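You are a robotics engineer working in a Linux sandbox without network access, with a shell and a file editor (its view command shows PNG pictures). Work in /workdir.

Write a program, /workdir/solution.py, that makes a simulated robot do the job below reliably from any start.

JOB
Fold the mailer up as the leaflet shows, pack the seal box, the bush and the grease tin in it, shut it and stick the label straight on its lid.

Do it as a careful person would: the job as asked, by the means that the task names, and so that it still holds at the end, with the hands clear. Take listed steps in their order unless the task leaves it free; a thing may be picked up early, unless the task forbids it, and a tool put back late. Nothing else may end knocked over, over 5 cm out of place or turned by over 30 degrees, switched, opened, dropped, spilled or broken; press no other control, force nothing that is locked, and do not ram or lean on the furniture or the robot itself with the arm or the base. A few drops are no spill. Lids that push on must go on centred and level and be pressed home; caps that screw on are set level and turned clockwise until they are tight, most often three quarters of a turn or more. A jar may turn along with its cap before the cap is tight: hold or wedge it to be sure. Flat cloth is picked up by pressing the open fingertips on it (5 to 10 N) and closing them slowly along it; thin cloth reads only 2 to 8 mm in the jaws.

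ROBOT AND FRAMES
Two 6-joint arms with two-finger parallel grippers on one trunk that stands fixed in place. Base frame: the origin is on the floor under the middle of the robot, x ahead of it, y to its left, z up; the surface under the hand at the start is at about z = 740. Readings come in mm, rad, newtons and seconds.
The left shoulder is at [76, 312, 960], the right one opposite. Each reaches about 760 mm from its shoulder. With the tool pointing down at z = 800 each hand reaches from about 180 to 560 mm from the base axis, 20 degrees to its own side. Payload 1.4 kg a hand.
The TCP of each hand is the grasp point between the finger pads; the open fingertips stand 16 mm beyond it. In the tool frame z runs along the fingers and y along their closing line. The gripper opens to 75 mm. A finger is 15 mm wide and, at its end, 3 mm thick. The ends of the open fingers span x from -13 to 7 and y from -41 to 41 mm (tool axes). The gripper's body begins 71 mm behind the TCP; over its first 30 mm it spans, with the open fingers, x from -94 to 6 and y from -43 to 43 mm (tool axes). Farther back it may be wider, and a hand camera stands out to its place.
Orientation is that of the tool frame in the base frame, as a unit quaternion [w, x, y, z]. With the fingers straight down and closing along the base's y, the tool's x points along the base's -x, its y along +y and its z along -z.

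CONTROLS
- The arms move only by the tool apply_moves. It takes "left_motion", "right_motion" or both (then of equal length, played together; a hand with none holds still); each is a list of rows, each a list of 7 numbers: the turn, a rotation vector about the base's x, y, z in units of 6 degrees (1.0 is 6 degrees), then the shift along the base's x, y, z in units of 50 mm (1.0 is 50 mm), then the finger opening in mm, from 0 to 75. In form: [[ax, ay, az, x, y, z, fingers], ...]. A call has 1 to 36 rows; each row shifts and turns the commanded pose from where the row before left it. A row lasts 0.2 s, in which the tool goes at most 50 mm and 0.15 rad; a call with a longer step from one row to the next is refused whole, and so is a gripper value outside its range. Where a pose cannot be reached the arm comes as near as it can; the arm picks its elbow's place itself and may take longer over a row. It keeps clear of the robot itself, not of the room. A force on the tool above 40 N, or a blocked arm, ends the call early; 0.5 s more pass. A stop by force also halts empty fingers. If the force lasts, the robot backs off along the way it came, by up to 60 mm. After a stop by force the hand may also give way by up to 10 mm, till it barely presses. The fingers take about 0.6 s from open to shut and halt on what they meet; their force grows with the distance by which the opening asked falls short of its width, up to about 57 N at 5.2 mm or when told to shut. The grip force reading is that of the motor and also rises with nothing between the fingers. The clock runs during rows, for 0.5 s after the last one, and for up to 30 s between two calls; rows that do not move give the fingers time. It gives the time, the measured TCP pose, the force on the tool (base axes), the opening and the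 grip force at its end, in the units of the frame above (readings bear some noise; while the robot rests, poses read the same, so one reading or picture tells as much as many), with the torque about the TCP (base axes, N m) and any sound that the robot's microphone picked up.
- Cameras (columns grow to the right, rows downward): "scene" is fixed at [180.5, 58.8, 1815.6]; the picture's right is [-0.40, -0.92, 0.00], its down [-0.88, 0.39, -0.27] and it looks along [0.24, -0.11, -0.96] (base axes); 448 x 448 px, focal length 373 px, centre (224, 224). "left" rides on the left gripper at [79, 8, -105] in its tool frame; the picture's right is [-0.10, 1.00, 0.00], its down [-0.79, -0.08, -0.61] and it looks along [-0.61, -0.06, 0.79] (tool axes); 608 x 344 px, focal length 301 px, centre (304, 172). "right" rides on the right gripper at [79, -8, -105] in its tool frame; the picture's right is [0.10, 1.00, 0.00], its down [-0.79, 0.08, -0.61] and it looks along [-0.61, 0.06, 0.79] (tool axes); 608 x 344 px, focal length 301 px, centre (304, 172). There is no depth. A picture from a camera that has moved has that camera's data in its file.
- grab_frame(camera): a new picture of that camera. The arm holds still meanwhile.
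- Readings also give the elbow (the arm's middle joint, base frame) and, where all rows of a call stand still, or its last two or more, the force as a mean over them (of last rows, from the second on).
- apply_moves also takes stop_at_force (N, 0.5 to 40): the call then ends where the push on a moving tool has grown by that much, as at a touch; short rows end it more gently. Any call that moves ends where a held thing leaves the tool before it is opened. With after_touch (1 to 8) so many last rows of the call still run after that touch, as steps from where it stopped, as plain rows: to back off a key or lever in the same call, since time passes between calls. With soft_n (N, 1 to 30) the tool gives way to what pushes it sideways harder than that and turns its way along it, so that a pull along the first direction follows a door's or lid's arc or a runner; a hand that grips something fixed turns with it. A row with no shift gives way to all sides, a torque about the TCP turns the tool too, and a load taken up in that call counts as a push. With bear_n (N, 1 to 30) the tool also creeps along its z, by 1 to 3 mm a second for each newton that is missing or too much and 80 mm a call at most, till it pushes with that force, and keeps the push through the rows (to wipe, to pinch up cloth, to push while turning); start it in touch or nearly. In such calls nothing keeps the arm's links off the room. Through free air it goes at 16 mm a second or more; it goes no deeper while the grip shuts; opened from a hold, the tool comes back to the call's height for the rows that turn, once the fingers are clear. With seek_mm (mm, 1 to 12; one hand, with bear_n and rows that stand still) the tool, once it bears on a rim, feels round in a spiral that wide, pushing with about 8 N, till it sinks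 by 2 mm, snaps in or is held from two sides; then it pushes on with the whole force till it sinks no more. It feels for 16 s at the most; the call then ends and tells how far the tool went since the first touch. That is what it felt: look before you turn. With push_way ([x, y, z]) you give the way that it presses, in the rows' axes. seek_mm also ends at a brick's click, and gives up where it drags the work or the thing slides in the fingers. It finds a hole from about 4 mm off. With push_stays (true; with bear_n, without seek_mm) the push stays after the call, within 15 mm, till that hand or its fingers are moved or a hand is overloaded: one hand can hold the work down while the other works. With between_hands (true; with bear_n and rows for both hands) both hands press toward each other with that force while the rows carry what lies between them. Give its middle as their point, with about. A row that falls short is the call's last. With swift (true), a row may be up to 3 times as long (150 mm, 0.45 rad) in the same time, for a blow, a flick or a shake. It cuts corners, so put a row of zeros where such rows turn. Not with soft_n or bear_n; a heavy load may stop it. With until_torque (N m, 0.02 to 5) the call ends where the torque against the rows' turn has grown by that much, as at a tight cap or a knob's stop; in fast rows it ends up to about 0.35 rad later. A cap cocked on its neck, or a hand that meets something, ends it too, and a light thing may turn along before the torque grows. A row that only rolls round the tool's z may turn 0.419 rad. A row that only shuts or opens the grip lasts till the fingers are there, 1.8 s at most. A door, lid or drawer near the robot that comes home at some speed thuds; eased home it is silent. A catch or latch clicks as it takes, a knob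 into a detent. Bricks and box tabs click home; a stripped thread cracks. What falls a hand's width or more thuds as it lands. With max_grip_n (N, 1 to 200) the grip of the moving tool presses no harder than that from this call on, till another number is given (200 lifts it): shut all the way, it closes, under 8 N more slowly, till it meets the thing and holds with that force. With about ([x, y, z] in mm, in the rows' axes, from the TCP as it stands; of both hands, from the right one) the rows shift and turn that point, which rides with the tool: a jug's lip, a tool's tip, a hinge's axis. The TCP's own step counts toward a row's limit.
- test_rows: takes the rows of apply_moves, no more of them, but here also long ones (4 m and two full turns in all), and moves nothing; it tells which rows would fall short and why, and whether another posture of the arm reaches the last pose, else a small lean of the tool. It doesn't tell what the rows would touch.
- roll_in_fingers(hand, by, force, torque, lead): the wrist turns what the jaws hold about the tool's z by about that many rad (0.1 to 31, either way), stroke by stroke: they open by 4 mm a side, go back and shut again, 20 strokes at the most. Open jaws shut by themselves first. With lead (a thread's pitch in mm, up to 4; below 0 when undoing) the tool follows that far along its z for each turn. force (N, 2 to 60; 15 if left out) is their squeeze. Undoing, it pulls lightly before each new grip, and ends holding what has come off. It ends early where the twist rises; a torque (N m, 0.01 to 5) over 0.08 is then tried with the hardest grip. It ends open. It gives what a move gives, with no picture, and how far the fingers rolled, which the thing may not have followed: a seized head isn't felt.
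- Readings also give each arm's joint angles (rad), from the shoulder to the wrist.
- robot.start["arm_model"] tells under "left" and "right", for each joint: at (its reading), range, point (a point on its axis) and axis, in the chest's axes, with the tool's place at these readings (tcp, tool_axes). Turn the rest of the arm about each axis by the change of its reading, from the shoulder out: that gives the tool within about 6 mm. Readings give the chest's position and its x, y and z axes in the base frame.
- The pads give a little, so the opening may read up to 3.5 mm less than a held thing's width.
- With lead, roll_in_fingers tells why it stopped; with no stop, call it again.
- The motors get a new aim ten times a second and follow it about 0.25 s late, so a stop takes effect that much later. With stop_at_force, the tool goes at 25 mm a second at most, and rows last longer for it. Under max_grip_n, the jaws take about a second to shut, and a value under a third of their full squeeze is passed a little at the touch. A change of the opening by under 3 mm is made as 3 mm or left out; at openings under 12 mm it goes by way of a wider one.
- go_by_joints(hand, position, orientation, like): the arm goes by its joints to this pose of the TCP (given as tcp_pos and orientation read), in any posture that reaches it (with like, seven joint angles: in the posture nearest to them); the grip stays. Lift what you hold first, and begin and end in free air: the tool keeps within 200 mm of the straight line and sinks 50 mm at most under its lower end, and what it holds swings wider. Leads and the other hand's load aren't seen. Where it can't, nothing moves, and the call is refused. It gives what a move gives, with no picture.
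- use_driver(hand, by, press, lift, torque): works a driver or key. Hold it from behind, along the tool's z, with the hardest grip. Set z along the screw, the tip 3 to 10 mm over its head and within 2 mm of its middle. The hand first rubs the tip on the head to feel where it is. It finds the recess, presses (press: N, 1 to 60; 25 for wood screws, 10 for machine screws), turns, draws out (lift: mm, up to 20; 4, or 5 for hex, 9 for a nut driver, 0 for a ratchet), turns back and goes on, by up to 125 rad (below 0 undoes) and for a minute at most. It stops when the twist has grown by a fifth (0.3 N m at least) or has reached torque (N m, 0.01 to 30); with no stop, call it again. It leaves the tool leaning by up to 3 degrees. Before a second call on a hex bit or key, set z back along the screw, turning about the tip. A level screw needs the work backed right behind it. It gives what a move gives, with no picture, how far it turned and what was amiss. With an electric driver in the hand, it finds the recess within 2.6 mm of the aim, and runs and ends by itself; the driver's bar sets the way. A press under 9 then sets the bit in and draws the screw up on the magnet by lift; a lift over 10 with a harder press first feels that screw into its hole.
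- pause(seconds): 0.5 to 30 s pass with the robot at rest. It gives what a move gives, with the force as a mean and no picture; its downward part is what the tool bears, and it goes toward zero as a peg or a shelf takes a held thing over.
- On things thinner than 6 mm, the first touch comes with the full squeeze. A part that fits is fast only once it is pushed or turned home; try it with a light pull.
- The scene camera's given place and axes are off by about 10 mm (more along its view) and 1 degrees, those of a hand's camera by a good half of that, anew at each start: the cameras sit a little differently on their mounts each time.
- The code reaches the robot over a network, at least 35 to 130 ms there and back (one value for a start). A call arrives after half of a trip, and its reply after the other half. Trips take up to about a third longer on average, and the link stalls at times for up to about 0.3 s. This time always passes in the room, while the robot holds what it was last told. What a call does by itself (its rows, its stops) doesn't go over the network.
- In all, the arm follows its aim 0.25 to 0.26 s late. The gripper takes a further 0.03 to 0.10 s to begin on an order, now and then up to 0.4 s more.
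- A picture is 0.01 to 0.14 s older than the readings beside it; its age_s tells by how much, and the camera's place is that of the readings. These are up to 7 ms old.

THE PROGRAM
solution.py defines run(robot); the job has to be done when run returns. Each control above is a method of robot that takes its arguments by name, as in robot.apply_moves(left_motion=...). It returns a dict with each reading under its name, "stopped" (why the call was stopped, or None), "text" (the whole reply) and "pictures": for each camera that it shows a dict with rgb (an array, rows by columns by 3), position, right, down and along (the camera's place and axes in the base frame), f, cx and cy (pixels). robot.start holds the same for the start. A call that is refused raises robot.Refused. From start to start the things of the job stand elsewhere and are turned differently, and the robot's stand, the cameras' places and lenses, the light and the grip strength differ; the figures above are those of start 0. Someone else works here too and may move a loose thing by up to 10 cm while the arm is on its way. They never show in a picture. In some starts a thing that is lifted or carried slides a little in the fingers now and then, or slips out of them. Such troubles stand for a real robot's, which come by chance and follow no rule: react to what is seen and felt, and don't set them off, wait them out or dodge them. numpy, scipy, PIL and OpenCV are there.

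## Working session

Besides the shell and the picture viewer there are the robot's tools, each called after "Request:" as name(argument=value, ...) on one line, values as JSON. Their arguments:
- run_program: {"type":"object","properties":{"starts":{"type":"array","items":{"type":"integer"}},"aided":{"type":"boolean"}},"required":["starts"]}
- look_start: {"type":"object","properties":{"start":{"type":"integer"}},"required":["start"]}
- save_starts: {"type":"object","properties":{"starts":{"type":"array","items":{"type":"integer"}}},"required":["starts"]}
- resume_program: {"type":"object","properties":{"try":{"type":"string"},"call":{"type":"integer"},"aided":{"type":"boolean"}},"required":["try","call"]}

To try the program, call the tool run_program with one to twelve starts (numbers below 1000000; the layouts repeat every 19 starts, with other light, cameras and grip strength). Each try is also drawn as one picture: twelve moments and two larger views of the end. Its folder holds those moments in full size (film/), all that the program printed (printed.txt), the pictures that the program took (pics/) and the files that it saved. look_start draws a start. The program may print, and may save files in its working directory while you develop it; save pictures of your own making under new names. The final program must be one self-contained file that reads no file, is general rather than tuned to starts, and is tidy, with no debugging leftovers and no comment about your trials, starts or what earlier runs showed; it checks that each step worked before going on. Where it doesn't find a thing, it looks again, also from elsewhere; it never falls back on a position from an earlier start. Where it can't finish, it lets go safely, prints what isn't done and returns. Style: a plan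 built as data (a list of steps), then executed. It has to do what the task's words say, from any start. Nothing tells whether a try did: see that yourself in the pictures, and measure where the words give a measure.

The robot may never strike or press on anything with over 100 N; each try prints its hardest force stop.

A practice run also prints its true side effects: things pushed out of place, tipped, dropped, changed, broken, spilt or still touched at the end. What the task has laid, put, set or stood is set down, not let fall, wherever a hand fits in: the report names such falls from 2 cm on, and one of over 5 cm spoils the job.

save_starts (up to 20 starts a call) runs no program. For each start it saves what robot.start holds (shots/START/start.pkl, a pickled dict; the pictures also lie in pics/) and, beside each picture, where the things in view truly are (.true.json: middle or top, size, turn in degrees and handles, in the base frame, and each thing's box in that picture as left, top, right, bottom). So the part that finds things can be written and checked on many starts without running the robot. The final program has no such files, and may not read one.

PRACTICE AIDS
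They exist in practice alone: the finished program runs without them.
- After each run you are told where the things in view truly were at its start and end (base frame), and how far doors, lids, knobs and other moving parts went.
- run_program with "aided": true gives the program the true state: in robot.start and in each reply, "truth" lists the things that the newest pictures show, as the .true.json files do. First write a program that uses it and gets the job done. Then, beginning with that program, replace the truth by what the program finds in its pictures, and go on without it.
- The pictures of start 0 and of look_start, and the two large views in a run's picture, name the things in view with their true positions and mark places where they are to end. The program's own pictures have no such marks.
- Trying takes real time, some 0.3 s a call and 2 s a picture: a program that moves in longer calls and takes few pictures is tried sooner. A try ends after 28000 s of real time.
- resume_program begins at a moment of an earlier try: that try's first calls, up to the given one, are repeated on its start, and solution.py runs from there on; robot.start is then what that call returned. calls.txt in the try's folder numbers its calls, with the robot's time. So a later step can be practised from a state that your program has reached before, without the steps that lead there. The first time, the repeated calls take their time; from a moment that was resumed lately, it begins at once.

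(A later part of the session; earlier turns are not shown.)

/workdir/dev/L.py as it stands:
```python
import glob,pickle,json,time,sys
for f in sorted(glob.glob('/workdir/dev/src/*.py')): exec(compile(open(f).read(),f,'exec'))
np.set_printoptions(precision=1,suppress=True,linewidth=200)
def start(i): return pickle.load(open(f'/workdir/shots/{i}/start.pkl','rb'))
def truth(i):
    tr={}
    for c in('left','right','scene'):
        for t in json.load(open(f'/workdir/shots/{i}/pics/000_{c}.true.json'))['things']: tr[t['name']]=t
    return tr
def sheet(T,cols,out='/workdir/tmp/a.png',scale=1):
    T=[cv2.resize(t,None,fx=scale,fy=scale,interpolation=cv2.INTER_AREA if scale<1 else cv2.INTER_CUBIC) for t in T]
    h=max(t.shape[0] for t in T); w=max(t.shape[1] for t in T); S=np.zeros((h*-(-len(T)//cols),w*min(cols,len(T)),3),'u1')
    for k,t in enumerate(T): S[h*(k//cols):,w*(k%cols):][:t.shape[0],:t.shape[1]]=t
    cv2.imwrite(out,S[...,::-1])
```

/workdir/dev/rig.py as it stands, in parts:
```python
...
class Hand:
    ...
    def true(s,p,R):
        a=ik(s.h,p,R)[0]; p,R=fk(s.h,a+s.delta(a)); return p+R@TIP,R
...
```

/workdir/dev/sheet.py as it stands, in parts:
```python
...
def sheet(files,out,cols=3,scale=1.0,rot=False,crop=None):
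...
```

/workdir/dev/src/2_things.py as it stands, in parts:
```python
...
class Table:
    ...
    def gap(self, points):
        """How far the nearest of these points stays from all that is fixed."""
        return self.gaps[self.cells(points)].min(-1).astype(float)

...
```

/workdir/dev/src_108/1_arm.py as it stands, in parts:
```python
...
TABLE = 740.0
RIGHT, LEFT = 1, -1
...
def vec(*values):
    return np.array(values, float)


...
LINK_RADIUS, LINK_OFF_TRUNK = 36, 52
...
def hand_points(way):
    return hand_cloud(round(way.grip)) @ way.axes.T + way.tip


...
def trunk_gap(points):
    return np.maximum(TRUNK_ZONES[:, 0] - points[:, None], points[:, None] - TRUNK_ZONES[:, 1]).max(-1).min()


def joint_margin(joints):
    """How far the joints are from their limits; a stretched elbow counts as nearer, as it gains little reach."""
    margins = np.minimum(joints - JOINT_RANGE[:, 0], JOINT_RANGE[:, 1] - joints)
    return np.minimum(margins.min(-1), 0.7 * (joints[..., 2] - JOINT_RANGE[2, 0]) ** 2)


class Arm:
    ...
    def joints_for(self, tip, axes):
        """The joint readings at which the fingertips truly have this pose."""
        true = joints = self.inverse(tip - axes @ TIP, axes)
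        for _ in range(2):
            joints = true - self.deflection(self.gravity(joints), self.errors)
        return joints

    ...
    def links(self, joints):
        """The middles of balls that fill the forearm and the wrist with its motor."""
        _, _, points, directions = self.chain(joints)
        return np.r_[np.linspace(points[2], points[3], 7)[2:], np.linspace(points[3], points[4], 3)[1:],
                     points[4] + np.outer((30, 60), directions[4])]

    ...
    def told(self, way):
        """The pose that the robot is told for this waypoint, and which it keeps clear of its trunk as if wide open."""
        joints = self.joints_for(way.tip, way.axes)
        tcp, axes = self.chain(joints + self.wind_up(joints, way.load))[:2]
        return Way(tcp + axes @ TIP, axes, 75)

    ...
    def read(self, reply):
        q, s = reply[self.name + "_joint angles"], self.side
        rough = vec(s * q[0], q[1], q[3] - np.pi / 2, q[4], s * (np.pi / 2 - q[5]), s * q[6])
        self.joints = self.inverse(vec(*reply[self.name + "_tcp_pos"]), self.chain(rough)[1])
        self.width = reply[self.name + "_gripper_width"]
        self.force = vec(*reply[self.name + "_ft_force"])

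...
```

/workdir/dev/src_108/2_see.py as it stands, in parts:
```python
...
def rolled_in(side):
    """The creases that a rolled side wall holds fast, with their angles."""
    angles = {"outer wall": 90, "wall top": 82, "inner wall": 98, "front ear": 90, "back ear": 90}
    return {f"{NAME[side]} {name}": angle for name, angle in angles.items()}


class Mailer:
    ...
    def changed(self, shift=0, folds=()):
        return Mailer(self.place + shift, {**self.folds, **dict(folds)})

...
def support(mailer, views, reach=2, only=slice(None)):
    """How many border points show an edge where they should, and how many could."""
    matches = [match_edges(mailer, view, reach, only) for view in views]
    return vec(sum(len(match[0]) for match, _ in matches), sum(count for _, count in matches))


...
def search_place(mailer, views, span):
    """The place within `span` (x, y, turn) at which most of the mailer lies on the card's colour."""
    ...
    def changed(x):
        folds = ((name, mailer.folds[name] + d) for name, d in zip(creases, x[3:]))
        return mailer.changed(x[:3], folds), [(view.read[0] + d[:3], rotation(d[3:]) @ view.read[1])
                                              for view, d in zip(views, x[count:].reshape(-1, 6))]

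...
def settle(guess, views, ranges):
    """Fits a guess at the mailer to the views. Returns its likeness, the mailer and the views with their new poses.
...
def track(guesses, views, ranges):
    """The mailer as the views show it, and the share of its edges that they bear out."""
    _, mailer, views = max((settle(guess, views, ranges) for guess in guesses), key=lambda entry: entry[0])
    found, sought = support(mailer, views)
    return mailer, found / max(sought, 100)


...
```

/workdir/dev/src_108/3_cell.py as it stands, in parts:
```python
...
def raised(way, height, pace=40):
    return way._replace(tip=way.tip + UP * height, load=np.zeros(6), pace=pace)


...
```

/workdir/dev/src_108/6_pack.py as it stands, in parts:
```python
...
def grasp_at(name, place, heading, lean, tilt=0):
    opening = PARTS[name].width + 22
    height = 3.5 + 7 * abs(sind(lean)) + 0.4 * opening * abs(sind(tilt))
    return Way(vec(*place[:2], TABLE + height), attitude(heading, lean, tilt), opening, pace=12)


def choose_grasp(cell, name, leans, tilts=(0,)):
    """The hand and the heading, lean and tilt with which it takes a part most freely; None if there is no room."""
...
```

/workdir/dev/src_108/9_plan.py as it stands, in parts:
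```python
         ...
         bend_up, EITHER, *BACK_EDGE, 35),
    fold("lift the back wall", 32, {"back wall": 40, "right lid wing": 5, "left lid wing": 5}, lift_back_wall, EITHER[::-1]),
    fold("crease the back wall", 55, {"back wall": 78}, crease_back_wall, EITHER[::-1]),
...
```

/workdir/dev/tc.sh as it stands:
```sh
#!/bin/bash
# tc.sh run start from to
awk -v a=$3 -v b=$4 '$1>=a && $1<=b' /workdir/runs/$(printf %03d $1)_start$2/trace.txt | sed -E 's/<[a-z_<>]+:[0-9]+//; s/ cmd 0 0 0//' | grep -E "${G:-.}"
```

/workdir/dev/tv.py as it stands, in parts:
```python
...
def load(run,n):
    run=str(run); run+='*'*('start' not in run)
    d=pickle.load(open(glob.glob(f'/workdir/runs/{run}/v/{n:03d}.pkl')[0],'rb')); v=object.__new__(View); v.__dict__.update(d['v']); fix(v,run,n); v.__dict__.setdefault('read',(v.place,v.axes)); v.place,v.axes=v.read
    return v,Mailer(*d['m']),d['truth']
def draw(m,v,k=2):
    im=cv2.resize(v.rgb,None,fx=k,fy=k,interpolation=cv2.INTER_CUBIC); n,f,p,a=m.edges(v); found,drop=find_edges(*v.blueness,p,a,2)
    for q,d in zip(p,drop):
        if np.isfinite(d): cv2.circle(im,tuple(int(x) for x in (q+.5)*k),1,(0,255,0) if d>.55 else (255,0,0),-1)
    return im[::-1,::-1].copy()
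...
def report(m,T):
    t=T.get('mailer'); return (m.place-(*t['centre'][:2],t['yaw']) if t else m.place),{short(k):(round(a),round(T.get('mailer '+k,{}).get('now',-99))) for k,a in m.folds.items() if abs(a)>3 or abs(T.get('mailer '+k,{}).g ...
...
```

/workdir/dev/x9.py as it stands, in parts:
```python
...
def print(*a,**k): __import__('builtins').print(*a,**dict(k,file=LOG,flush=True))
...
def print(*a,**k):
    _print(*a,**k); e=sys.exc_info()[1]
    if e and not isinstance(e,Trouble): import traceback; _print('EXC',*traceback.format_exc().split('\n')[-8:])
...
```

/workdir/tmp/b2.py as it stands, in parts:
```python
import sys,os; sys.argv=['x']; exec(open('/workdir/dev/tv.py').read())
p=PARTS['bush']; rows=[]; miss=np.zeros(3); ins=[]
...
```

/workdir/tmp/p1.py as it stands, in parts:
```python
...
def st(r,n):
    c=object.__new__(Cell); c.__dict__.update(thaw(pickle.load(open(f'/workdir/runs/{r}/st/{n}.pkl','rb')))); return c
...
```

```bash
cd /workdir; cat > tmp/q1.py <<'E'
exec(open('/workdir/tmp/p1.py').read().split("if __name")[0])
c=st('111_start82',583); print(c.parts,c.mailer.place, c.off)
s,pose=choose_grasp(c,'bush',range(-55, 51, 15), (0, -7, 7, -11, 11)); print(s,pose); a=c.arms[s]
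g=grasp_at('bush',c.parts['bush'],*pose)
P=hand_points(g); print(P.min(0))
res=[]
for pose in product(range(45,316,15),range(-40,1,5),(0,-7,7,-11,11)):
    g=grasp_at('bush',c.parts['bush'],*pose)
    r=[]
    for way in g,raised(g,45):
        q=a.joints_for(way.tip,way.axes)
        r+=[100*joint_margin(q),trunk_gap(hand_points(way))+6,trunk_gap(hand_points(a.told(way))),trunk_gap(a.links(q))-LINK_OFF_TRUNK]
    r+=[2*c.table.gap(hand_points(g))]
    res.append((min(r),pose,np.round(r),hand_points(g)[:,2].min()-TABLE))
res.sort(key=lambda e:-e[0])
for e in res[:8]: print(e)
E
python3 tmp/q1.py
cat > tmp/q2.py <<'E'
import json,glob
for s in range(1000,1019):
    T={}
    for f in glob.glob(f'/workdir/shots/{s}/pics/*.true.json'):
        d=json.load(open(f)); d=d if isinstance(d,list) else d.get('things',d)
        for t in (d if isinstance(d,list) else []): T[t['name']]=t
    print(s%19,{k:[round(x) for x in (v.get('centre') or v.get('top'))[:2]] for k,v in T.items() if k in('bush','grease tin','seal box')})
E
python3 tmp/q2.py
```

```text
{'bush': array([183.03, 312.69, 180.  ])} [432.31 137.9  -87.48] [-4.43  8.73  1.55]
-1 (np.int64(180), -55, 0)
[179.02 266.69 714.1 ]
(np.float64(19.671311806790044), (180, -40, 0), array([ 67.,  30.,  30., 120.,  53.,  20.,  24., 107.,  56.]), np.float64(3.4987223049565728))
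(np.float64(19.29955859859996), (180, -35, 0), array([ 75.,  30.,  25., 111.,  60.,  19.,  25.,  89.,  56.]), np.float64(3.5))
(np.float64(18.971445082131822), (180, -30, 0), array([77., 29., 20., 94., 67., 19., 25., 69., 40.]), np.float64(3.5))
(np.float64(17.556237000370572), (180, -40, -7), array([ 67.,  30.,  29., 120.,  52.,  18.,  20., 106.,  56.]), np.float64(1.1273478910437689))
(np.float64(17.556237000370572), (180, -40, 7), array([ 65.,  30.,  28., 121.,  51.,  18.,  23., 106.,  56.]), np.float64(1.1273478910437689))
(np.float64(17.412221238949286), (180, -35, 7), array([ 74.,  29.,  24., 110.,  58.,  17.,  24.,  88.,  50.]), np.float64(3.1444943051437804))
(np.float64(17.412221238949257), (180, -35, -7), array([ 75.,  29.,  24., 110.,  59.,  17.,  21.,  88.,  50.]), np.float64(3.1444943051437804))
(np.float64(17.326208946162353), (180, -30, 7), array([78., 27., 19., 93., 65., 17., 26., 69., 40.]), np.float64(2.990258815431389))
12 {'seal box': [361, 394], 'bush': [467, 337], 'grease tin': [440, 246]}
13 {'seal box': [537, 339], 'bush': [351, 343], 'grease tin': [421, 273]}
14 {'seal box': [438, 207], 'bush': [397, 126], 'grease tin': [444, 299]}
15 {'seal box': [256, 249], 'bush': [334, 325], 'grease tin': [504, 175]}
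16 {'seal box': [394, 276], 'bush': [493, 115], 'grease tin': [631, 136]}
17 {'seal box': [272, 205], 'bush': [360, 298], 'grease tin': [419, 224]}
18 {'seal box': [305, 251], 'bush': [252, 155], 'grease tin': [412, 361]}
0 {'seal box': [540, 325], 'bush': [264, 166], 'grease tin': [518, 162]}
1 {'seal box': [490, 367], 'bush': [405, 312], 'grease tin': [403, 437]}
2 {'seal box': [308, 402], 'bush': [572, 328], 'grease tin': [525, 404]}
3 {'seal box': [281, 374], 'bush': [366, 400], 'grease tin': [502, 329]}
4 {'seal box': [625, 282], 'bush': [502, 363], 'grease tin': [606, 395]}
5 {'seal box': [476, 268], 'bush': [608, 206], 'grease tin': [608, 294]}
6 {'seal box': [448, 298], 'grease tin': [327, 217]}
7 {'seal box': [505, 410], 'bush': [534, 494], 'grease tin': [247, 401]}
8 {'seal box': [435, 537], 'bush': [368, 341], 'grease tin': [270, 404]}
9 {'seal box': [583, 313], 'bush': [458, 408], 'grease tin': [574, 220]}
10 {'seal box': [616, 418], 'bush': [393, 392], 'grease tin': [584, 314]}
11 {'seal box': [242, 83], 'bush': [480, 334], 'grease tin': [254, 175]}
```

```bash
cd /workdir; cat dev/tv.py; cat dev/ed.py; cat dev/harness.py | head -120; ls runs/111_start64/v | awk -F'[_.]' '$1>=650 && $1<=675' | tr '\n' ' '; W=170 dev/lg.py 111 64:630:700; W=170 dev/lg.py 107 57:570:620
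```

```text
"""tv.py run n1,n2 [ranges] : offline tracker test on recorded views; draws model edges"""
exec(open('/workdir/dev/L.py').read())
def fix(v,run,n):
    if v.rgb is None: v.rgb=cv2.imread(glob.glob(f'/workdir/runs/{run}/v/{n:03d}_*.png')[0])[...,::-1].copy(); v.hidden=np.unpackbits(v.hidden).reshape(v.rgb.shape[:2])>0
def load(run,n):
    run=str(run); run+='*'*('start' not in run)
    d=pickle.load(open(glob.glob(f'/workdir/runs/{run}/v/{n:03d}.pkl')[0],'rb')); v=object.__new__(View); v.__dict__.update(d['v']); fix(v,run,n); v.__dict__.setdefault('read',(v.place,v.axes)); v.place,v.axes=v.read
    return v,Mailer(*d['m']),d['truth']
def draw(m,v,k=2):
    im=cv2.resize(v.rgb,None,fx=k,fy=k,interpolation=cv2.INTER_CUBIC); n,f,p,a=m.edges(v); found,drop=find_edges(*v.blueness,p,a,2)
    for q,d in zip(p,drop):
        if np.isfinite(d): cv2.circle(im,tuple(int(x) for x in (q+.5)*k),1,(0,255,0) if d>.55 else (255,0,0),-1)
    return im[::-1,::-1].copy()
def short(n): return ''.join(w[0] for w in n.split())
def report(m,T):
    t=T.get('mailer'); return (m.place-(*t['centre'][:2],t['yaw']) if t else m.place),{short(k):(round(a),round(T.get('mailer '+k,{}).get('now',-99))) for k,a in m.folds.items() if abs(a)>3 or abs(T.get('mailer '+k,{}).get('now',0))>3}
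if __name__=='__main__' and len(sys.argv)>2:
    L=[load(sys.argv[1],int(n)) for n in sys.argv[2].split(',')]; V=[l[0] for l in L]; T={}
    for l in L: T.update(l[2])
    t=time.time(); m,sh=track(L[0][1],V,eval(sys.argv[3]) if len(sys.argv)>3 else {},(30,30,10)); print(*report(m,T),round(sh,2),round(time.time()-t,1),[(v.place-v.read[0],turn_of(v.axes@v.read[1].T)) for v in V]); sheet([draw(m,v) for v in V],1)
def sub(f,a,b):
    p=f if '/' in f else '/workdir/dev/src/'+f; s=open(p).read(); assert s.count(a)==1,(f,a,s.count(a)); open(p,'w').write(s.replace(a,b))
def between(f,a,b,new):
    p=f if '/' in f else '/workdir/dev/src/'+f; s=open(p).read(); i=s.index(a); j=s.index(b,i+1) if b else len(s); open(p,'w').write(s[:i]+new+s[j:])
# ---- dev harness
import os,sys,pickle,time
np.set_printoptions(precision=1,suppress=True,linewidth=200)
DRY='fake.py' in sys.argv[0]
LOG=open('log.txt','a') if os.path.exists('.link') else sys.stdout
def say(*a): print(*a,file=LOG,flush=True)
def short(n): return ''.join(w[0] for w in n.split())
class Spy:
    def __init__(s,robot,n=0): s.robot=robot; s.n=n; s.start=robot.start; s.Refused=robot.Refused; s.truth={}; s.last=robot.start
    def recent(s): return {k:t for k,t in s.truth.items() if s.n-t['n']<3}
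    def __getattr__(s,k):
        def f(**kw):
            r=getattr(s.robot,k)(**kw); s.n+=1
            s.fresh={t['name']:dict(t,n=s.n) for t in r.get('truth') or []}; s.truth.update(s.fresh)
            if k!='grab_frame': s.last=r
            ex=[l for l in r.get('text','').split('\n') if l and not l.startswith(('left_','right_','t:','chest','left joints allow','right joints allow','stops so far'))]
            if ex and k!='grab_frame': say('  !!',s.n,str(ex)[:230])
            return r
        return f
_view,_scene=Cell.view,Cell.scene_view
def keep(cell,v,tag):
    if os.path.exists('.link'):
        os.makedirs('v',exist_ok=True); n=cell.robot.n
        pickle.dump(dict(v=dict(v.__dict__,rgb=None,hidden=np.packbits(v.hidden)),tag=tag,m=(cell.mailer.place,cell.mailer.folds),truth=cell.robot.fresh),open(f'v/{n:03d}.pkl','wb')); cv2.imwrite(f'v/{n:03d}_{tag}.png',v.rgb[...,::-1])
    return v
Cell.view=lambda c,s:keep(c,_view(c,s),NAME[s]); Cell.scene_view=lambda c:keep(c,_scene(c),'scene')
def freeze(o):
    if isinstance(o,Way): return ('Way',tuple(o))
    if type(o).__name__ in('Arm','Mailer','Table','View','Needs'): return ('obj',type(o).__name__,freeze(o.__dict__))
    if isinstance(o,dict): return {k:freeze(v) for k,v in o.items()}
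    if isinstance(o,(list,tuple)): return ('seq',[freeze(v) for v in o])
    return o
def thaw(o):
    if isinstance(o,tuple):
        if o[0]=='Way': return Way(*o[1])
        if o[0]=='seq': return [thaw(v) for v in o[1]]
        x=object.__new__(globals()[o[1]]); x.__dict__.update(thaw(o[2])); return x
    return {k:thaw(v) for k,v in o.items()} if isinstance(o,dict) else o
def save(cell,tag=''):
    os.makedirs('st',exist_ok=True); pickle.dump(freeze({k:v for k,v in cell.__dict__.items() if k not in('robot','views')}),open(f'st/{cell.robot.n}.pkl','wb')); cell.__dict__.pop('dev',0)
    say(f'== call {cell.robot.n} t={cell.robot.last["t"]:.0f}',tag)
def resume(robot,run,n,st='*'):
    import glob
    c=object.__new__(Cell); c.__dict__.update(thaw(pickle.load(open(glob.glob(f'/workdir/runs/{run:03d}_start{st}/st/{n}.pkl')[0],'rb')))); c.robot=Spy(robot,n); c.views=[]; c.__dict__.setdefault('failures',[]); c.__dict__.setdefault('gains',dict(left=1.,right=1.,scene=1.))
    if DRY: robot.adopt(c)
    return c
def now(cell,*names):
    T=cell.robot.fresh; return {short(k[7:]):round(t['now']) for k,t in T.items() if 'now' in t and (k[7:] in names if names else abs(t['now'])>1.5)}
def show(cell,side,tag=''):
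    a=cell.arms[side]; M=cell.mailer.axes.T; t,R=a.pose()
    say('  ',cell.robot.n,tag,a.name[0],'at',(M@(a.goal.tip-cell.mailer.origin)).round().astype(int),'err',M@(t-a.goal.tip),'F',M@a.force,'cmd',M@a.goal.load[:3],'w',round(a.width),now(cell))
def compare(cell):
    m=cell.robot.truth.get('mailer')
    if m: say('  ',cell.robot.n,'pose',cell.mailer.place,'-truth',cell.mailer.place-(*m['centre'][:2],m['yaw']),{short(k):(round(a),round(cell.robot.recent().get('mailer '+k,{}).get('now',-99))) for k,a in cell.mailer.folds.items() if abs(a)>3 or abs(cell.robot.recent().get('mailer '+k,{}).get('now',0))>3})

_look=Cell.look
def sync(cell):
    if DRY: return
    cell.scene_view(); T=cell.robot.recent(); m=T['mailer']; p=vec(*m['centre'][:2],m['yaw'])
    if not hasattr(cell,'off'): cell.off=cell.mailer.place-p
    cell.mailer=Mailer(p+cell.off,{k:T.get('mailer '+k,{}).get('now',a) for k,a in cell.mailer.folds.items()})
    say('  ',cell.robot.n,'at',p,{short(k):round(a) for k,a in cell.mailer.folds.items() if abs(a)>1.5})
def truth_look(cell,ranges=None,span=None):
    cell.home()
    if DRY: cell.mailer=cell.mailer.changed(folds={k:(a+b)/2 for k,(a,b) in (ranges or {}).items()}); return cell.mailer.folds
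    for s in NAME: cell.view(s)
    sync(cell); return cell.mailer.folds
def stepwise(cell,side,ways,n,tag=''):
    for k in range(0,len(ways),n): _move(cell,{side:ways[k:k+n]}); show(cell,side,tag)
_move=_plain=Cell.move
TRACE=[0]; SNAP=[0]
def traced(cell,paths,*a,**k):
    if DRY and os.environ.get('FAST'): return _plain(cell,paths,*a,**k)
    if DRY: return _move(cell,paths,*a,**k)
    if TRACE[0] and len(paths)==1 and len(list(paths.values())[0])>8:
        (s,w),=paths.items(); return stepwise(cell,s,w,TRACE[0])
    _move(cell,paths,*a,**k)
    if TRACE[0]:
        for s in paths:
            if cell.arms[s].goal.load.any():
                show(cell,s)
                if SNAP[0]: cell.view(s)
Cell.move=traced

_aim=Cell.aim
def loud_aim(cell,side,*a):
    if DRY: return cell.side(side)
    f=_aim(cell,side,*a); say('   aim',NAME[side][0],cell.mailer.axes.T@(f.origin-cell.mailer.origin),turn_of(f.turn@cell.side(side).turn.T)[2].round(1)); return f
Cell.aim=loud_aim

def both_look(cell,ranges=None,span=(30,30,10)):
    if DRY: return truth_look(cell,ranges)
    f=_look(cell,ranges,span); cell.scene_view(); compare(cell); return f

def guard(f):
    def run(robot):
        try: f(robot)
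        except Exception:
            if DRY: raise
            import traceback; say(*traceback.format_exc().split('\n')[-4:])
    return run
Cell.look=both_look

def rng(a,b,d): return (d,d) if DRY else (a,b)
def peek(c,s,tag=''): c.view(s); show(c,s,tag)
def tl(c,tag,**dry):
    names={short(k):k for k in PANELS}
    f=truth_look(c,{names[k]:(v,v) for k,v in dry.items()}); save(c,tag); return {short(k):v for k,v in f.items()}
def where(c,s,tag=''):
    c.view(s); m=c.robot.fresh.get('mailer')
    if m: p=vec(*m['centre'][:2],m['yaw'])+getattr(c,'off',0)-c.mailer.place; say('  ',c.robot.n,tag,'shift',(c.mailer.axes.T@np.r_[p[:2],0])[:2],round(p[2]),'z',m['centre'][2],'tilt',m['tilt'],now(c,*[k for k in PANELS if 'wall' in k]))
WHERE=[0]
def traced2(cell,paths,*a,**k):
    traced(cell,paths,*a,**k)
    if WHERE[0] and not DRY: where(cell,WHERE[0],''.join(NAME[s][0] for s in paths))
Cell.move=traced2

_send=Cell.send
def noted_send(c,motions,options):
    try: return _send(c,motions,options)
654.pkl 654_right.png 655.pkl 655_left.png 657.pkl 657_right.png 658.pkl 658_left.png 659.pkl 659_scene.png 667.pkl 667_right.png 668.pkl 668_left.png 670.pkl 670_right.png 671.pkl 671_left.png 672.pkl 672_scene.png #### 64 
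652 detour l 1 look 0.6
659 at [386 38 -113] err [0 -2 0] sh 0.85 rlw=93/94
=659 t=1324 fold right lid wing in ok
659 slide [394 36 -113] [438 110 -78]
665 detour l 1 look 0.6
672 at [437 107 -86] err [-7 -5 4] sh 0.78 fw=90/94 BAD
672 tight l make_room home 0 10 3
673 go (-1,) [21]
689 detour l 1 attempt 1.8
700 detour l 1 look 0.4
#### 57 
581 at [408 -87 -107] err [0 -2 0] sh 0.86 rlw=93/95
=581 t=1110 fold right lid wing in ok
581 slide [417 -94 -107] [438 -10 -78]
595 at [437 -2 -87] err [-9 -6 7] sh 0.76 fw=90/89 bw=89/90 BAD
595 detour l 1 make_room 0.5
596 go (-1,) [26]
596 detour r 1 crease_wing 0.2
612 detour l 1 attempt 1.0
```

```bash
cd /workdir; cat dev/src/8_place.py
```

```text
# ---------------------------------------------------------------- making room

USUAL_PLACE, SLIDE_COST = vec(430, -20, -92), 25
PLACES = block(np.arange(294, 511, 12), np.arange(-130, 201, 15), np.arange(-114, -65, 6))


class Rehearsal(Cell):
    """A stand-in for the cell that notes the hands' poses instead of moving them."""

    def __init__(self, cell, mailer):
        vars(self).update(vars(cell), arms=deepcopy(cell.arms), mailer=mailer, parts={}, clicked=False)
        self.poses, self.bulk = defaultdict(list), np.zeros((0, 3))
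        self.home()
        self.poses.clear()

    def move(self, paths, by_joints=False, free=False, still=0, grip_force=None):
        for side, ways in paths.items():
            arm = self.arms[side]
            self.poses[side] += ways
            arm.goal, arm.width = ways[-1], 66
            arm.joints = arm.aim = arm.joints_for(arm.goal.tip, arm.goal.axes)

    def travel(self, goals, still=0):
        self.move({side: [way] for side, way in goals.items()})

    def aim(self, side, creases=()):
        return self.side(side)

    def watch(self, folds, ranges=None):
        return self.mailer.changed(folds={name: angle + 2.5 for name, angle in folds.items()})

    def grips(self, side, name):
        return True

    def clamps(self, side, excess):
        return False


def placed(places, points):
    """Points given in the mailer's frame, for each of these places of it."""
    turns = Rotation.from_rotvec(np.outer(places[:, 2], UP), degrees=True).as_matrix()
    return points @ turns.transpose(0, 2, 1) + (places * (1, 1, 0) + TABLE * UP)[:, None], turns


def thinned(points, axis):
    """Of the points in each 8 mm column along this axis, the one that is least along it."""
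    points = points[np.argsort(points[:, axis])]
    columns = np.round(np.delete(points, axis, 1) / 8) @ (1, 1000)
    return points[np.unique(columns, return_index=True)[1]]


class Needs:
    """What a step asks of the mailer's place: the hands' poses, and the space that the arms and the card take."""

    def __init__(self, cell, action, arguments, mailer):
        stand_in = Rehearsal(cell, mailer)
        action(stand_in, *arguments)
        self.arguments, self.poses = arguments, {}
        self.bulk = thinned(stand_in.bulk, 2)
        for side, ways in stand_in.poses.items():
            arm, axes = cell.arms[side], np.array([way.axes for way in ways])
            tcps = np.array([way.tip for way in ways]) - axes @ TIP
            joints = np.array([arm.joints_for(way.tip, way.axes) for way in ways])
            wound = joints + [arm.wind_up(angles, way.load) for angles, way in zip(joints, ways)]
            self.poses[side] = ((tcps - mailer.origin) @ mailer.axes, mailer.axes.T @ axes,
                                np.array([joints, wound]) - arm.inverse(tcps, axes))
        hands = np.concatenate([hand_points(way) for ways in stand_in.poses.values() for way in ways])
        told = np.concatenate([hand_points(cell.arms[side].told(way))
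                               for side, ways in stand_in.poses.items() for way in ways] + [hands])
        hands, told, card = ((points - mailer.origin) @ mailer.axes for points in (hands, told, mailer.surface(7)))
        low = thinned(np.r_[hands, card], 2)
        self.space = np.r_[low[norm(low[:, :2] / (150, 100)) > 1], thinned(told[(told[:, 2] > 36) & (told[:, 1] < -90)], 1)]
        self.feet = thinned(np.r_[hands[hands[:, 2] < 5], block((-91, 91), (-75, 54), (0,))], 2)
        self.everywhere = self.rooms(cell, PLACES)

    def rooms(self, cell, places):
        """For each place, how many mm or hundredths of a rad the step has to spare there."""
        rooms = cell.table.behind_edge(placed(places, self.feet)[0]).min(1)
        for side, (tcps, axes, offsets) in self.poses.items():
            tcps, turns = placed(places, tcps)
            joints = cell.arms[side].inverse(tcps, turns[:, None] @ axes)[:, None] + offsets
            rooms = np.minimum(rooms, 100 * joint_margin(joints).min((1, 2)))
        for point in self.bulk[self.bulk[:, 2] < TABLE + LID_HEIGHT + 30]:
            (x, y), c, s = (point - places).T[:2], cosd(places[:, 2]), sind(places[:, 2])
            beside = np.maximum(abs(x * c + y * s) - 93, abs(y * c - x * s) - 57)
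            rooms = np.minimum(rooms, beside.clip(min=point[2] - TABLE - LID_HEIGHT))
        near = rooms > -8
        if near.any():
            rooms[near] = np.minimum(rooms[near], cell.table.gap(placed(places[near], self.space)[0]) - 4)
        return rooms


def rehearse(cell, plan):
    """Works out what each step needs, and the room that it has at each place on the table."""
    mailer = Mailer(USUAL_PLACE)
    for step in plan:
        cell.needs[step.title] = [Needs(cell, step.sketch or step.action, arguments, mailer) for arguments in step.ways]
        mailer = mailer.changed(folds=step.creases)


def schedule(cell, steps, slides):
    """For each of these steps, the mailer's place and the way to do it, with much room and few slides in all.

    The more `slides` have just been made, the less another is worth; so is a way that has failed near that place.
    """
    here = cell.mailer.place
    places, low = np.r_[[here], PLACES], (cell.mailer.surface(14) - cell.mailer.origin) @ cell.mailer.axes
    rooms = [np.array([np.r_[needs.rooms(cell, places[:1]), needs.everywhere - 2] for needs in cell.needs[step.title]])
             for step in steps]
    for arguments, place in cell.failures:
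        room, near = rooms[0][steps[0].ways.index(arguments)], norm((places - place) * (1, 1, 4)) < 35
        room[near] = room[near].clip(max=25) - 7
    totals = [np.zeros(len(places))]
    for room in rooms[::-1]:
        room = room.max(0)
        totals.insert(0, (26 - room).clip(0) ** 2 / 12 + 30 * (6 - room).clip(0) - 0.02 * room
                      + np.minimum(totals[0], totals[0].min() + SLIDE_COST))
    totals[0][1:] += SLIDE_COST * 2 ** slides + 0.05 * norm((PLACES - here) * (1, 1, 4))
    for _ in range(60):
        best = np.argmin(totals[0])
        gaps = cell.table.gap(placed(np.linspace(here, places[best], 8), low)[0])
        if gaps.min() >= min(gaps[0] - 3, 8):
            break
        totals[0][best] += 1000
    chosen = []
    for step, room, total in zip(steps, rooms, totals):
        if total[best] > total.min() + SLIDE_COST:
            best = np.argmin(total + 0.05 * norm((places - places[best]) * (1, 1, 4)))
        chosen.append((places[best], cell.needs[step.title][np.argmax(room[:, best].clip(max=25))]))
    return chosen


def slide_by_wall(cell, shift):
    """Carries the mailer along the table by a finished side wall, or else by the front wall, as far as an arm reaches.

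    Returns how far.
    """
    def grasp(side, lean, share):
        frame = Side(cell.mailer.changed(shift * share), side)
        if side in cell.mailer.walled:
            return anchor_grasp(frame, lean)
        return wall_grasp(frame, frame.folds["front wall"], 46, lean=lean - 10)

    def above(way):
        return withdrawn(raised(way, 40), 25)

    def merit(side, lean, share):
        ends = [grasp(side, lean, k) for k in (0, share)]
        room = cell.room(side, *ends, *map(above, ends))
        return min(room, 12) + 0.03 * room + 5 * share + 0.1 * lean + (side in cell.mailer.walled) - 20 * (room < 4)

    side, lean, share = max(product(NAME, (50, 36, 22), (0.3, 0.6, 1)), key=lambda choice: merit(*choice))
    if merit(side, lean, share) < 10:
        return slide_by_pressing(cell, shift)
    start, end = grasp(side, lean, 0), grasp(side, lean, share)
    cell.park(-side)
    cell.travel({side: above(start)})
    cell.move({side: [start]})
    cell.move({side: [start._replace(grip=0)]}, still=5, grip_force=25 if side in cell.mailer.walled else 15)
    cell.move({side: [end._replace(grip=0)]}, still=1)
    cell.move({side: [end] * 3 + [above(end)]}, grip_force=200)
    return shift * share


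def slide_by_pressing(cell, shift):
    """Drags the mailer along the table under the fingertips of both hands, as far as they reach. Returns how far."""
    mailer = cell.mailer
    card = mailer.surface(10)
    if mailer.folds["lid"] > 70:
        spots, card = [(72, 0, LID_HEIGHT)], card[:0]
    else:
        spots = [(u, v, CARD) for u, v in ((140, 20), (140, -15), (50, 10), (20, 10))]
        if mailer.folds["back wall"] < 4:
            spots.append((70, 165, CARD))
        card = card[card[:, 2] > TABLE + 8]

    def presser(side, share, spot, head, lean):
        return Side(mailer.changed(shift * share), side).way(spot + UP * 7 * sind(lean), attitude(head, lean), 40,
                                                             force=-8 * UP, pace=12)

    def options(side, share):
        for pose in product(spots, (0, -30, 30, -60), (5, 24, 42)):
            start, end = presser(side, 0, *pose), presser(side, share, *pose)
            room = min(cell.room(side, start, end, raised(start, 60), raised(end, 60)), 2 * hand_gap(start, card),
                       8 + 0.5 * cell.arms[side].link_gap(start, card))
            yield min(room, 11) + 0.1 * min(room, 25) + 0.02 * pose[0][0], share, pose

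    def merit(pair):
        right, left = (presser(side, 0, *option[2]) for side, option in zip(NAME, pair))
        return pair[0][0] + pair[1][0] + 6 * pair[0][1] + min(hand_gap(right, hand_points(left)), 30)

    pair = max((pair for share in (0.4, 1) for pair in product(*(sorted(options(side, share))[-8:] for side in NAME))), key=merit)
    paths = {side: [presser(side, share * k, *pose) for k in (0, 0.3, 0.6, 0.85, 1, 1)] for side, (_, share, pose) in zip(NAME, pair)}
    drags = {side: 3 * unit(path[-1].tip - path[0].tip) for side, path in paths.items()}
    cell.home()
    cell.travel({side: raised(path[0], 60) for side, path in paths.items()})
    cell.move({side: landing(path[0]) for side, path in paths.items()})
    for k in range(1, 6):
        cell.move({side: [path[k]._replace(load=path[k].load + np.r_[drags[side], 0, 0, 0])] for side, path in paths.items()})
        for side, arm in cell.arms.items():
            drag = drags[side] + 0.2 * arm.shortfall() * (1, 1, 0)
            drags[side] = unit(drag) * min(norm(drag), 9)
    cell.move({side: path[-1:] for side, path in paths.items()})
    let_go(cell, RIGHT, LEFT)
    return shift * pair[0][1]


def slide(cell, place):
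    by_wall = cell.mailer.folds["front wall"] > 50 and cell.mailer.folds["lid"] < 70
    cell.look(shift=(slide_by_wall if by_wall else slide_by_pressing)(cell, place - cell.mailer.place))


def make_room(cell, steps):
    """Clears the parts away and slides the mailer till the first of these steps can be done. Returns its arguments."""
    slides = 0
    for _ in range(12):
        chosen = schedule(cell, steps, slides)
        place, needs = chosen[0]
        card = (cell.mailer.surface(14) - cell.mailer.origin) @ cell.mailer.axes
        swept = np.concatenate([*placed(np.linspace(cell.mailer.place, place, 6), card)[0]]
                               + [placed(spot[None], later.space)[0][0] for spot, later in chosen])
        cell.keep_clear = thinned(swept[swept[:, 2] < TABLE + 28], 2)
        in_the_way = [name for name, spot in cell.parts.items()
                      if distance_to(part_rim(name, spot), cell.keep_clear).min() < 16]
        if in_the_way and steps[0].action is not pack:
            move_aside(cell, in_the_way[0])
        elif (place != cell.mailer.place).any():
            slide(cell, place)
            slides += 1
        else:
            cell.home()
            return needs.arguments
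    raise Trouble("the mailer does not go where there is room for the step")
```

```bash
cd /workdir; cat dev/L.py; cat > tmp/q3.py <<'E'
import sys; sys.argv=['x']
exec(open('/workdir/dev/tv.py').read())
def case(run,n,creases,shift=0):
    L=[load(run,k) for k in (n-5,n-4,n-2,n-1)]; V=[l[0] for l in L]; S,_,T=load(run,n); M=L[0][1]
    for l in L: T={**l[2],**T}
    old=M.folds
    ranges = {name: (min(old[name], angle) - 15, max(old[name] + 6, angle + 15)) for name, angle in dict(creases).items()}
    G=[M.changed(shift,creases),M]
    def out(tag,m,s,t):
        e,f=report(m,T); print(tag,e.round(),{k:v for k,v in f.items() if abs(v[0]-v[1])>6 and v[1]!=-99},round(s,2),round(time.time()-t),flush=True)
    t=time.time(); m,s=track(G,V,ranges); out(run+' first',m,s,t)
    t=time.time(); R={name:(-15,115) for name,a in m.folds.items() if name in ranges or abs(a)>3}
    for tag,g in [('g',g) for g in G]+[('sp',search_place(g,V+[S],(120,120,30))) for g in G]+[('turn',m.changed((0,0,k))) for k in (-6,0,6)]:
        t=time.time(); l,m2,v=settle(g,V,R); f,so=support(m2,v); out(f'   {tag} {l:.0f}',m2,f/so,t)
roll={**rolled_in(LEFT),'left lid wing':0,'front wall':88,'back wall':88}
case('111_start64',672,{},vec(44,74,35))
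case('107_start57',595,{},vec(21,84,29))
case('111_start93',539,roll)
case('111_start92',478,roll)
case('111_start92',512,roll)
E
python3 tmp/q3.py
```

```text
import glob,pickle,json,time,sys
for f in sorted(glob.glob('/workdir/dev/src/*.py')): exec(compile(open(f).read(),f,'exec'))
np.set_printoptions(precision=1,suppress=True,linewidth=200)
def start(i): return pickle.load(open(f'/workdir/shots/{i}/start.pkl','rb'))
def truth(i):
    tr={}
    for c in('left','right','scene'):
        for t in json.load(open(f'/workdir/shots/{i}/pics/000_{c}.true.json'))['things']: tr[t['name']]=t
    return tr
def sheet(T,cols,out='/workdir/tmp/a.png',scale=1):
    T=[cv2.resize(t,None,fx=scale,fy=scale,interpolation=cv2.INTER_AREA if scale<1 else cv2.INTER_CUBIC) for t in T]
    h=max(t.shape[0] for t in T); w=max(t.shape[1] for t in T); S=np.zeros((h*-(-len(T)//cols),w*min(cols,len(T)),3),'u1')
    for k,t in enumerate(T): S[h*(k//cols):,w*(k%cols):][:t.shape[0],:t.shape[1]]=t
    cv2.imwrite(out,S[...,::-1])
111_start64 first [ 3. -7.  4.] {} 0.78 3
   g 2167 [ 3. -7.  4.] {'fw': (97, 90)} 0.77 3
   g 2163 [ 3. -7.  4.] {'fw': (97, 90)} 0.77 3
   sp 2168 [ 3. -7.  4.] {'fw': (97, 90)} 0.77 3
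   sp 2164 [ 3. -7.  4.] {'fw': (97, 90)} 0.77 3
   turn 2164 [ 3. -7.  4.] {'fw': (97, 90)} 0.77 3
   turn 2169 [ 3. -7.  4.] {'fw': (97, 90)} 0.77 3
   turn 2164 [ 3. -7.  4.] {'fw': (97, 90)} 0.77 3
107_start57 first [  3. -13.   6.] {} 0.78 3
   g 2191 [  2. -11.   7.] {'fw': (101, 90)} 0.75 3
   g 2112 [  5. -10.   0.] {'rlw': (105, 93)} 0.76 3
   sp 2131 [  8. -10.   0.] {'rlw': (103, 93)} 0.78 3
   sp 2112 [  5. -10.   0.] {'rlw': (105, 93)} 0.76 3
   turn 2090 [  8. -11.  -0.] {} 0.75 3
   turn 2150 [  1. -11.   7.] {'fw': (104, 90)} 0.74 3
   turn 2181 [  1. -11.   7.] {'fw': (101, 90)} 0.75 3
111_start93 first [  3. -11.  -2.] {'low': (37, 24), 'lwt': (42, 4), 'liw': (66, -1)} 0.8 4
   g 3855 [  2. -10.  -1.] {'low': (90, 24), 'lwt': (82, 4), 'liw': (98, -1)} 0.78 3
   g 4333 [  3. -11.  -2.] {'lwt': (42, 4), 'liw': (-15, -1)} 0.89 5
   sp 3854 [  2. -10.  -1.] {'low': (90, 24), 'lwt': (82, 4), 'liw': (98, -1)} 0.78 3
   sp 4333 [  3. -11.  -2.] {'lwt': (42, 4), 'liw': (-15, -1)} 0.89 5
   turn 4356 [  3. -10.  -2.] {'low': (15, 24), 'lwt': (42, 4), 'liw': (-15, -1)} 0.9 5
   turn 4346 [  3. -11.  -2.] {'low': (17, 24), 'lwt': (42, 4), 'liw': (-15, -1)} 0.89 5
   turn 4356 [  3. -10.  -2.] {'low': (15, 24), 'lwt': (42, 4), 'liw': (-15, -1)} 0.9 5
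111_start92 first [ 8. -1. -0.] {'low': (37, 23), 'lwt': (42, 57), 'liw': (54, 2)} 0.77 4
   g 3295 [ 9. -2. -0.] {'low': (90, 23), 'lwt': (82, 57), 'liw': (98, 2)} 0.69 3
   g 4157 [ 8. -1. -0.] {'lwt': (42, 57), 'liw': (17, 2)} 0.9 5
   sp 3293 [ 9. -2. -1.] {'low': (90, 23), 'lwt': (82, 57), 'liw': (98, 2)} 0.69 3
   sp 4156 [ 8. -1. -0.] {'lwt': (42, 57), 'liw': (17, 2)} 0.9 5
   turn 4159 [ 8. -1. -0.] {'lwt': (42, 57), 'liw': (17, 2)} 0.9 5
   turn 4160 [ 8. -1. -0.] {'lwt': (42, 57), 'liw': (17, 2)} 0.9 5
   turn 4159 [ 8. -1. -0.] {'lwt': (42, 57), 'liw': (17, 2)} 0.9 5
111_start92 first [10. -2. -0.] {'lfe': (90, 12), 'lwt': (42, 54), 'liw': (71, 1)} 0.77 4
   g 3530 [ 9. -2. -0.] {'lfe': (90, 12), 'lbe': (90, 78), 'lwt': (82, 54), 'liw': (98, 1)} 0.76 3
   g 4096 [ 9. -1. -0.] {'lwt': (42, 54), 'liw': (11, 1)} 0.91 5
   sp 3528 [10. -2. -0.] {'lfe': (90, 12), 'lbe': (90, 78), 'lwt': (82, 54), 'liw': (98, 1)} 0.76 3
   sp 4097 [ 9. -1. -0.] {'lwt': (42, 54), 'liw': (11, 1)} 0.92 5
   turn 4103 [ 9. -1. -0.] {'lwt': (42, 54), 'liw': (11, 1)} 0.91 5
   turn 4105 [ 9. -1. -0.] {'lwt': (42, 54), 'liw': (11, 1)} 0.92 5
   turn 4103 [ 9. -1. -0.] {'lwt': (42, 54), 'liw': (11, 1)} 0.91 5
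```

```bash
cd /workdir; cat > tmp/q4.py <<'E'
import sys; sys.argv=['x']
exec(open('/workdir/dev/tv.py').read())
run,n='111_start64',672
L=[load(run,k) for k in (n-5,n-4,n-2,n-1)]; V=[l[0] for l in L]; M=L[0][1]
for l in L+[load(run,n)]: t=l[2].get('mailer'); print(t and (t['centre'],t['yaw'],t['tilt']))
l,m,v=settle(M.changed(vec(44,74,30)),V,{}); sheet([draw(m,x,1) for x in v],2)
run,n='107_start57',595
for k in (n-5,n-4,n-2,n-1,n): t=load(run,k)[2].get('mailer'); print(t and (t['centre'],t['yaw'],t['tilt']))
E
python3 tmp/q4.py; dev/tc.sh 111 64 660 674; dev/tc.sh 107 57 582 597
```

```text
([428.0, 106.0, 741.0], -80.0, 0)
([428.0, 106.0, 741.0], -80.0, 0)
([437.0, 107.0, 741.0], -86.0, 0)
([437.0, 107.0, 742.0], -86.0, 0)
([437.0, 107.0, 741.0], -86.0, 0)
([424.0, -7.0, 741.0], -79.0, 0)
([424.0, -7.0, 741.0], -79.0, 0)
([437.0, -2.0, 742.0], -87.0, 0)
([437.0, -2.0, 741.0], -87.0, 0)
([437.0, -2.0, 741.0], -87.0, 0)
660 travel:11 R at 424 68 189 err 1 0 -1 F 0 1 1 w 0 g 40
661 travel:11 L at -88 -34 101 err -1 1 0 F 0 -1 0 w 38 g 0
662 slide_by_wall:25 L at -87 -16 43 err 0 0 -1 F 0 2 -2 w 38 g 0
663 slide_by_wall:26 L at -87 -16 43 err 0 0 -1 F 1 0 0 w 9 g 31
664 slide_by_wall:27 L at -146 -50 44 err 1 1 0 F 0 0 0 w 9 g 30
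665 slide_by_wall:28 L at -137 -68 99 err -1 -1 -2 F 0 -1 2 w 38 g 0
666 travel:11 R at 160 -64 216 err -1 -1 1 F 0 0 0 w 75 g 0
666 travel:11 L at -136 -107 215 err 0 -1 0 F 0 1 1 w 75 g 0
669 travel:11 R at 165 1 179 err 0 1 -1 F 0 1 -1 w 75 g 0
669 travel:11 L at -165 -3 180 err 0 -3 0 F -2 4 2 w 75 g 0
673 travel:11 R at 151 -87 215 err 1 -2 0 F 0 0 1 w 75 g 0
673 travel:11 L at -149 -82 215 err 1 3 0 F 0 1 1 w 75 g 0
674 travel:11 R at 87 -34 100 err 0 2 1 F 1 -2 0 w 38 g 0
582 travel:11 R at 310 -37 188 err -1 -1 -2 F 0 1 0 w 0 g 41
583 travel:11 L at -88 -35 99 err -1 1 0 F 0 -1 0 w 38 g 0
584 anchor:6 L at -87 -17 44 err 0 -1 0 F 0 2 -1 w 38 g 0
585 anchor:7 L at -87 -16 43 err 0 0 -1 F 0 0 0 w 9 g 30
586 anchor:8 L at -87 -16 43 err 0 0 -1 F 0 1 0 w 9 g 30
587 slide_by_wall:16 L at -152 -62 44 err 2 1 0 F 0 0 1 w 9 g 30
588 slide_by_wall:17 L at -143 -80 100 err 1 -1 0 F 0 0 0 w 38 g 0
589 travel:11 R at 155 -78 217 err 1 1 2 F 0 0 0 w 75 g 0
589 travel:11 L at -146 -92 214 err 1 -1 -1 F 0 2 1 w 73 g 0
592 travel:11 R at 164 -1 179 err -1 -1 -1 F 0 1 1 w 75 g 0
592 travel:11 L at -165 -3 182 err 0 -3 2 F 1 3 -1 w 73 g 0
596 travel:11 R at 150 -85 214 err 0 0 -1 F 0 0 1 w 75 g 0
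596 travel:11 L at -148 -83 215 err 2 2 0 F -2 -2 -2 w 73 g 0
597 travel:11 R at 88 -35 99 err 1 1 0 F -1 -1 -1 w 38 g 0
```

View /workdir/tmp/a.png

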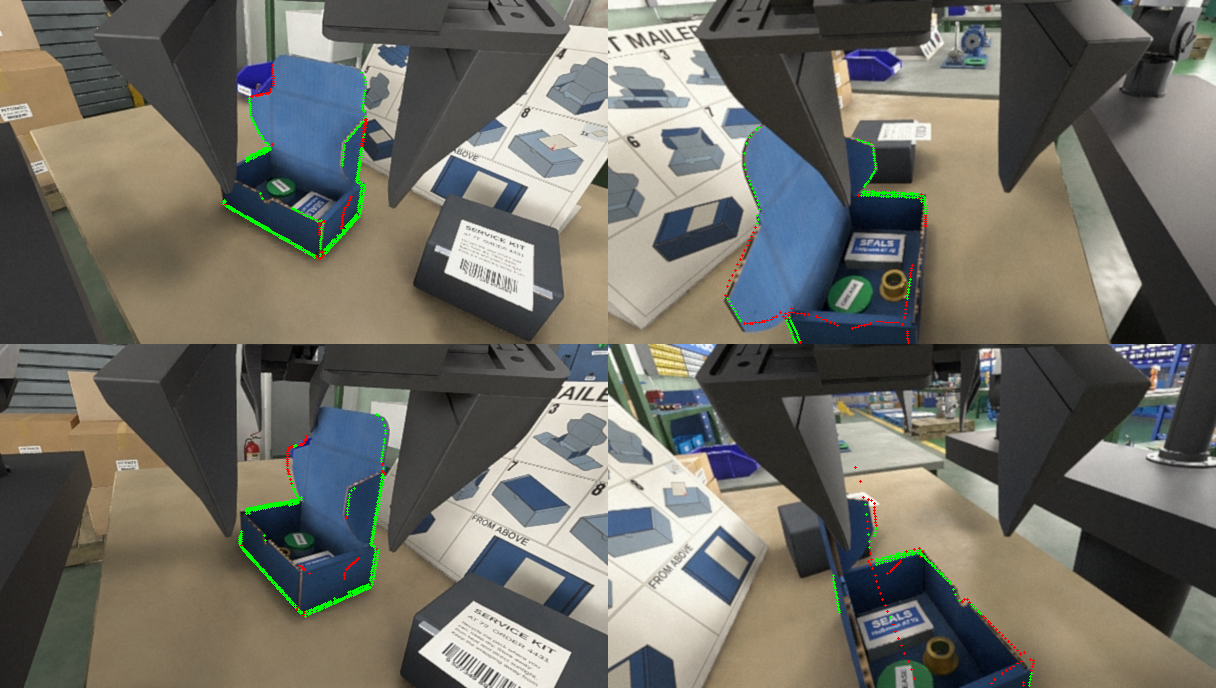

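```bash
cd /workdir; for d in runs/111_start* runs/107_start*; do s=${d##*start}; r=${d#runs/}; r=${r%%_*}; dev/tc.sh $r $s 300 800 2>/dev/null | grep -E "latch_side:7 [RL]" | sed -E "s/^/$r $s /; s/latch_side:7//; s/ F .* w/ w/; s/at.*err//" | tr '\n' ';'; echo; done | cut -c1-200; for d in runs/111_start* ; do s=${d##*start}; r=${d#runs/}; r=${r%%_*}; dev/tc.sh $r $s 300 800 2>/dev/null | grep -E "raise_side:13 [RL]" | sed -E "s/^/$s /; s/raise_side:13//; s/ w .*//; s/at.*err//" | tr '\n' ';'; echo; done | cut -c1-200
```

```text
111 60 420  R  0 -1 -1 w 9 g 42;111 60 481  L  -1 1 2 w 9 g 41;
111 64 450  R  -3 1 1 w 8 g 41;111 64 535  L  -1 0 2 w 8 g 42;
111 65 413  R  -2 -1 -2 w 9 g 39;111 65 492  L  0 1 1 w 8 g 41;
111 69 428  R  -3 2 2 w 8 g 41;111 69 495  L  1 -2 1 w 8 g 41;
111 78 389  R  -2 0 -2 w 8 g 45;111 78 449  L  0 0 0 w 8 g 41;
111 82 401  R  0 -3 -5 w 9 g 40;111 82 461  L  0 2 1 w 9 g 43;
111 86 477  R  1 -4 -7 w 8 g 42;111 86 541  L  1 -1 2 w 8 g 41;
111 87 467  R  -2 -1 0 w 8 g 42;111 87 529  L  1 2 3 w 9 g 41;
111 90 413  R  -1 0 0 w 9 g 41;111 90 470  L  -1 0 -1 w 9 g 42;
111 91 485  R  -4 -1 -5 w 8 g 41;111 91 558  L  -1 0 1 w 9 g 41;
111 92 381  R  -1 -2 0 w 8 g 40;111 92 442  L  -42 3 18 w 11 g 38;111 92 485  L  3 3 3 w 0 g 38;111 92 519  L  2 0 -1 w 0 g 18;111 92 601  L  1 0 -1 w 0 g 15;111 92 635  L  1 -1 -3 w 0 g 27;111 92 669
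111 93 442  R  -2 1 2 w 8 g 42;111 93 512  L  -1 0 -1 w 2 g 59;111 93 546  L  -1 -1 -2 w 2 g 58;111 93 580  L  -1 -1 -1 w 2 g 59;111 93 627  L  -2 0 -2 w 2 g 60;111 93 674  L  -3 -2 0 w 2 g 59;111 93 
107 57 409  R  -1 1 0 w 9 g 42;107 57 471  L  0 -1 -4 w 8 g 42;
107 59 543  R  -3 2 0 w 8 g 42;107 59 618  L  1 1 5 w 8 g 46;

107 62 389  R  0 0 0 w 9 g 41;107 62 447  L  1 0 0 w 8 g 41;
107 63 412  R  -2 -1 -4 w 9 g 42;107 63 470  L  -1 -4 1 w 9 g 41;
107 64 710  R  -5 1 1 w 9 g 41;107 64 797  L  -1 0 0 w 8 g 42;
107 65 456  R  -3 1 -3 w 8 g 42;107 65 544  L  0 1 0 w 9 g 40;
107 68 375  R  -4 0 -3 w 8 g 42;107 68 447  L  0 -1 -4 w 8 g 42;
107 69 450  R  -3 -3 -3 w 8 g 41;107 69 508  L  0 -1 0 w 8 g 41;
107 70 515  R  -3 -1 -1 w 9 g 42;107 70 617  L  2 -1 -3 w 9 g 42;
107 75 406  R  -2 -2 -2 w 9 g 38;107 75 526  L  1 -1 -1 w 8 g 42;
107 77 391  R  -3 1 -2 w 9 g 43;107 77 450  L  -1 0 2 w 9 g 41;
60 359  R  6 1 -2 cmd 0 0 -2 F -1 1 -1;60 442  L  -6 1 -3 cmd 0 0 -2 F 1 -1 0;
64 404  R  5 -1 -3 cmd 0 0 -2 F -1 0 -1;64 496  L  -7 3 -2 cmd 0 0 -2 F 3 0 -1;
65 367  R  8 3 -1 cmd 0 0 -2 F -7 0 -6;65 451  L  -11 3 0 cmd 0 0 -2 F 4 -1 -2;
69 372  R  6 1 -2 cmd 0 0 -2 F -1 -1 1;69 456  L  -8 3 0 cmd 0 0 -2 F 0 0 0;
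78 331  R  6 1 -3 cmd 0 0 -2 F -1 0 0;78 409  L  -7 3 -2 cmd 0 0 -2 F 0 0 0;
82 358  R  3 1 -2 cmd 0 0 -2 F -1 0 -1;82 424  L  -10 3 -1 cmd 0 0 -2 F 3 -1 -2;
86 407  R  9 2 -3 cmd 0 0 -2 F 0 -1 0;86 503  L  -9 3 -2 cmd 0 0 -2 F 2 -1 -2;
87 420  R  6 2 -1 cmd 0 0 -2 F 0 -1 0;87 492  L  -3 -2 -6 cmd 0 0 -2 F 2 -1 0;
90 366  R  8 2 -1 cmd 0 0 -2 F -1 -2 1;90 433  L  -8 2 -5 cmd 0 0 -2 F 1 -1 0;
91 439  R  9 3 -2 cmd 0 0 -2 F 0 0 0;91 523  L  -8 2 -1 cmd 0 0 -2 F 4 -2 -1;
92 334  R  8 3 0 cmd 0 0 -2 F -5 0 -1;92 404  L  -3 -2 -7 cmd 0 0 -2 F 2 -1 1;
93 364  R  10 4 -2 cmd 0 0 -2 F -3 1 -2;93 388  R  6 2 -2 cmd 0 0 -2 F -1 0 0;93 478  L  -4 -1 -5 cmd 0 0 -2 F 2 -2 1;
```

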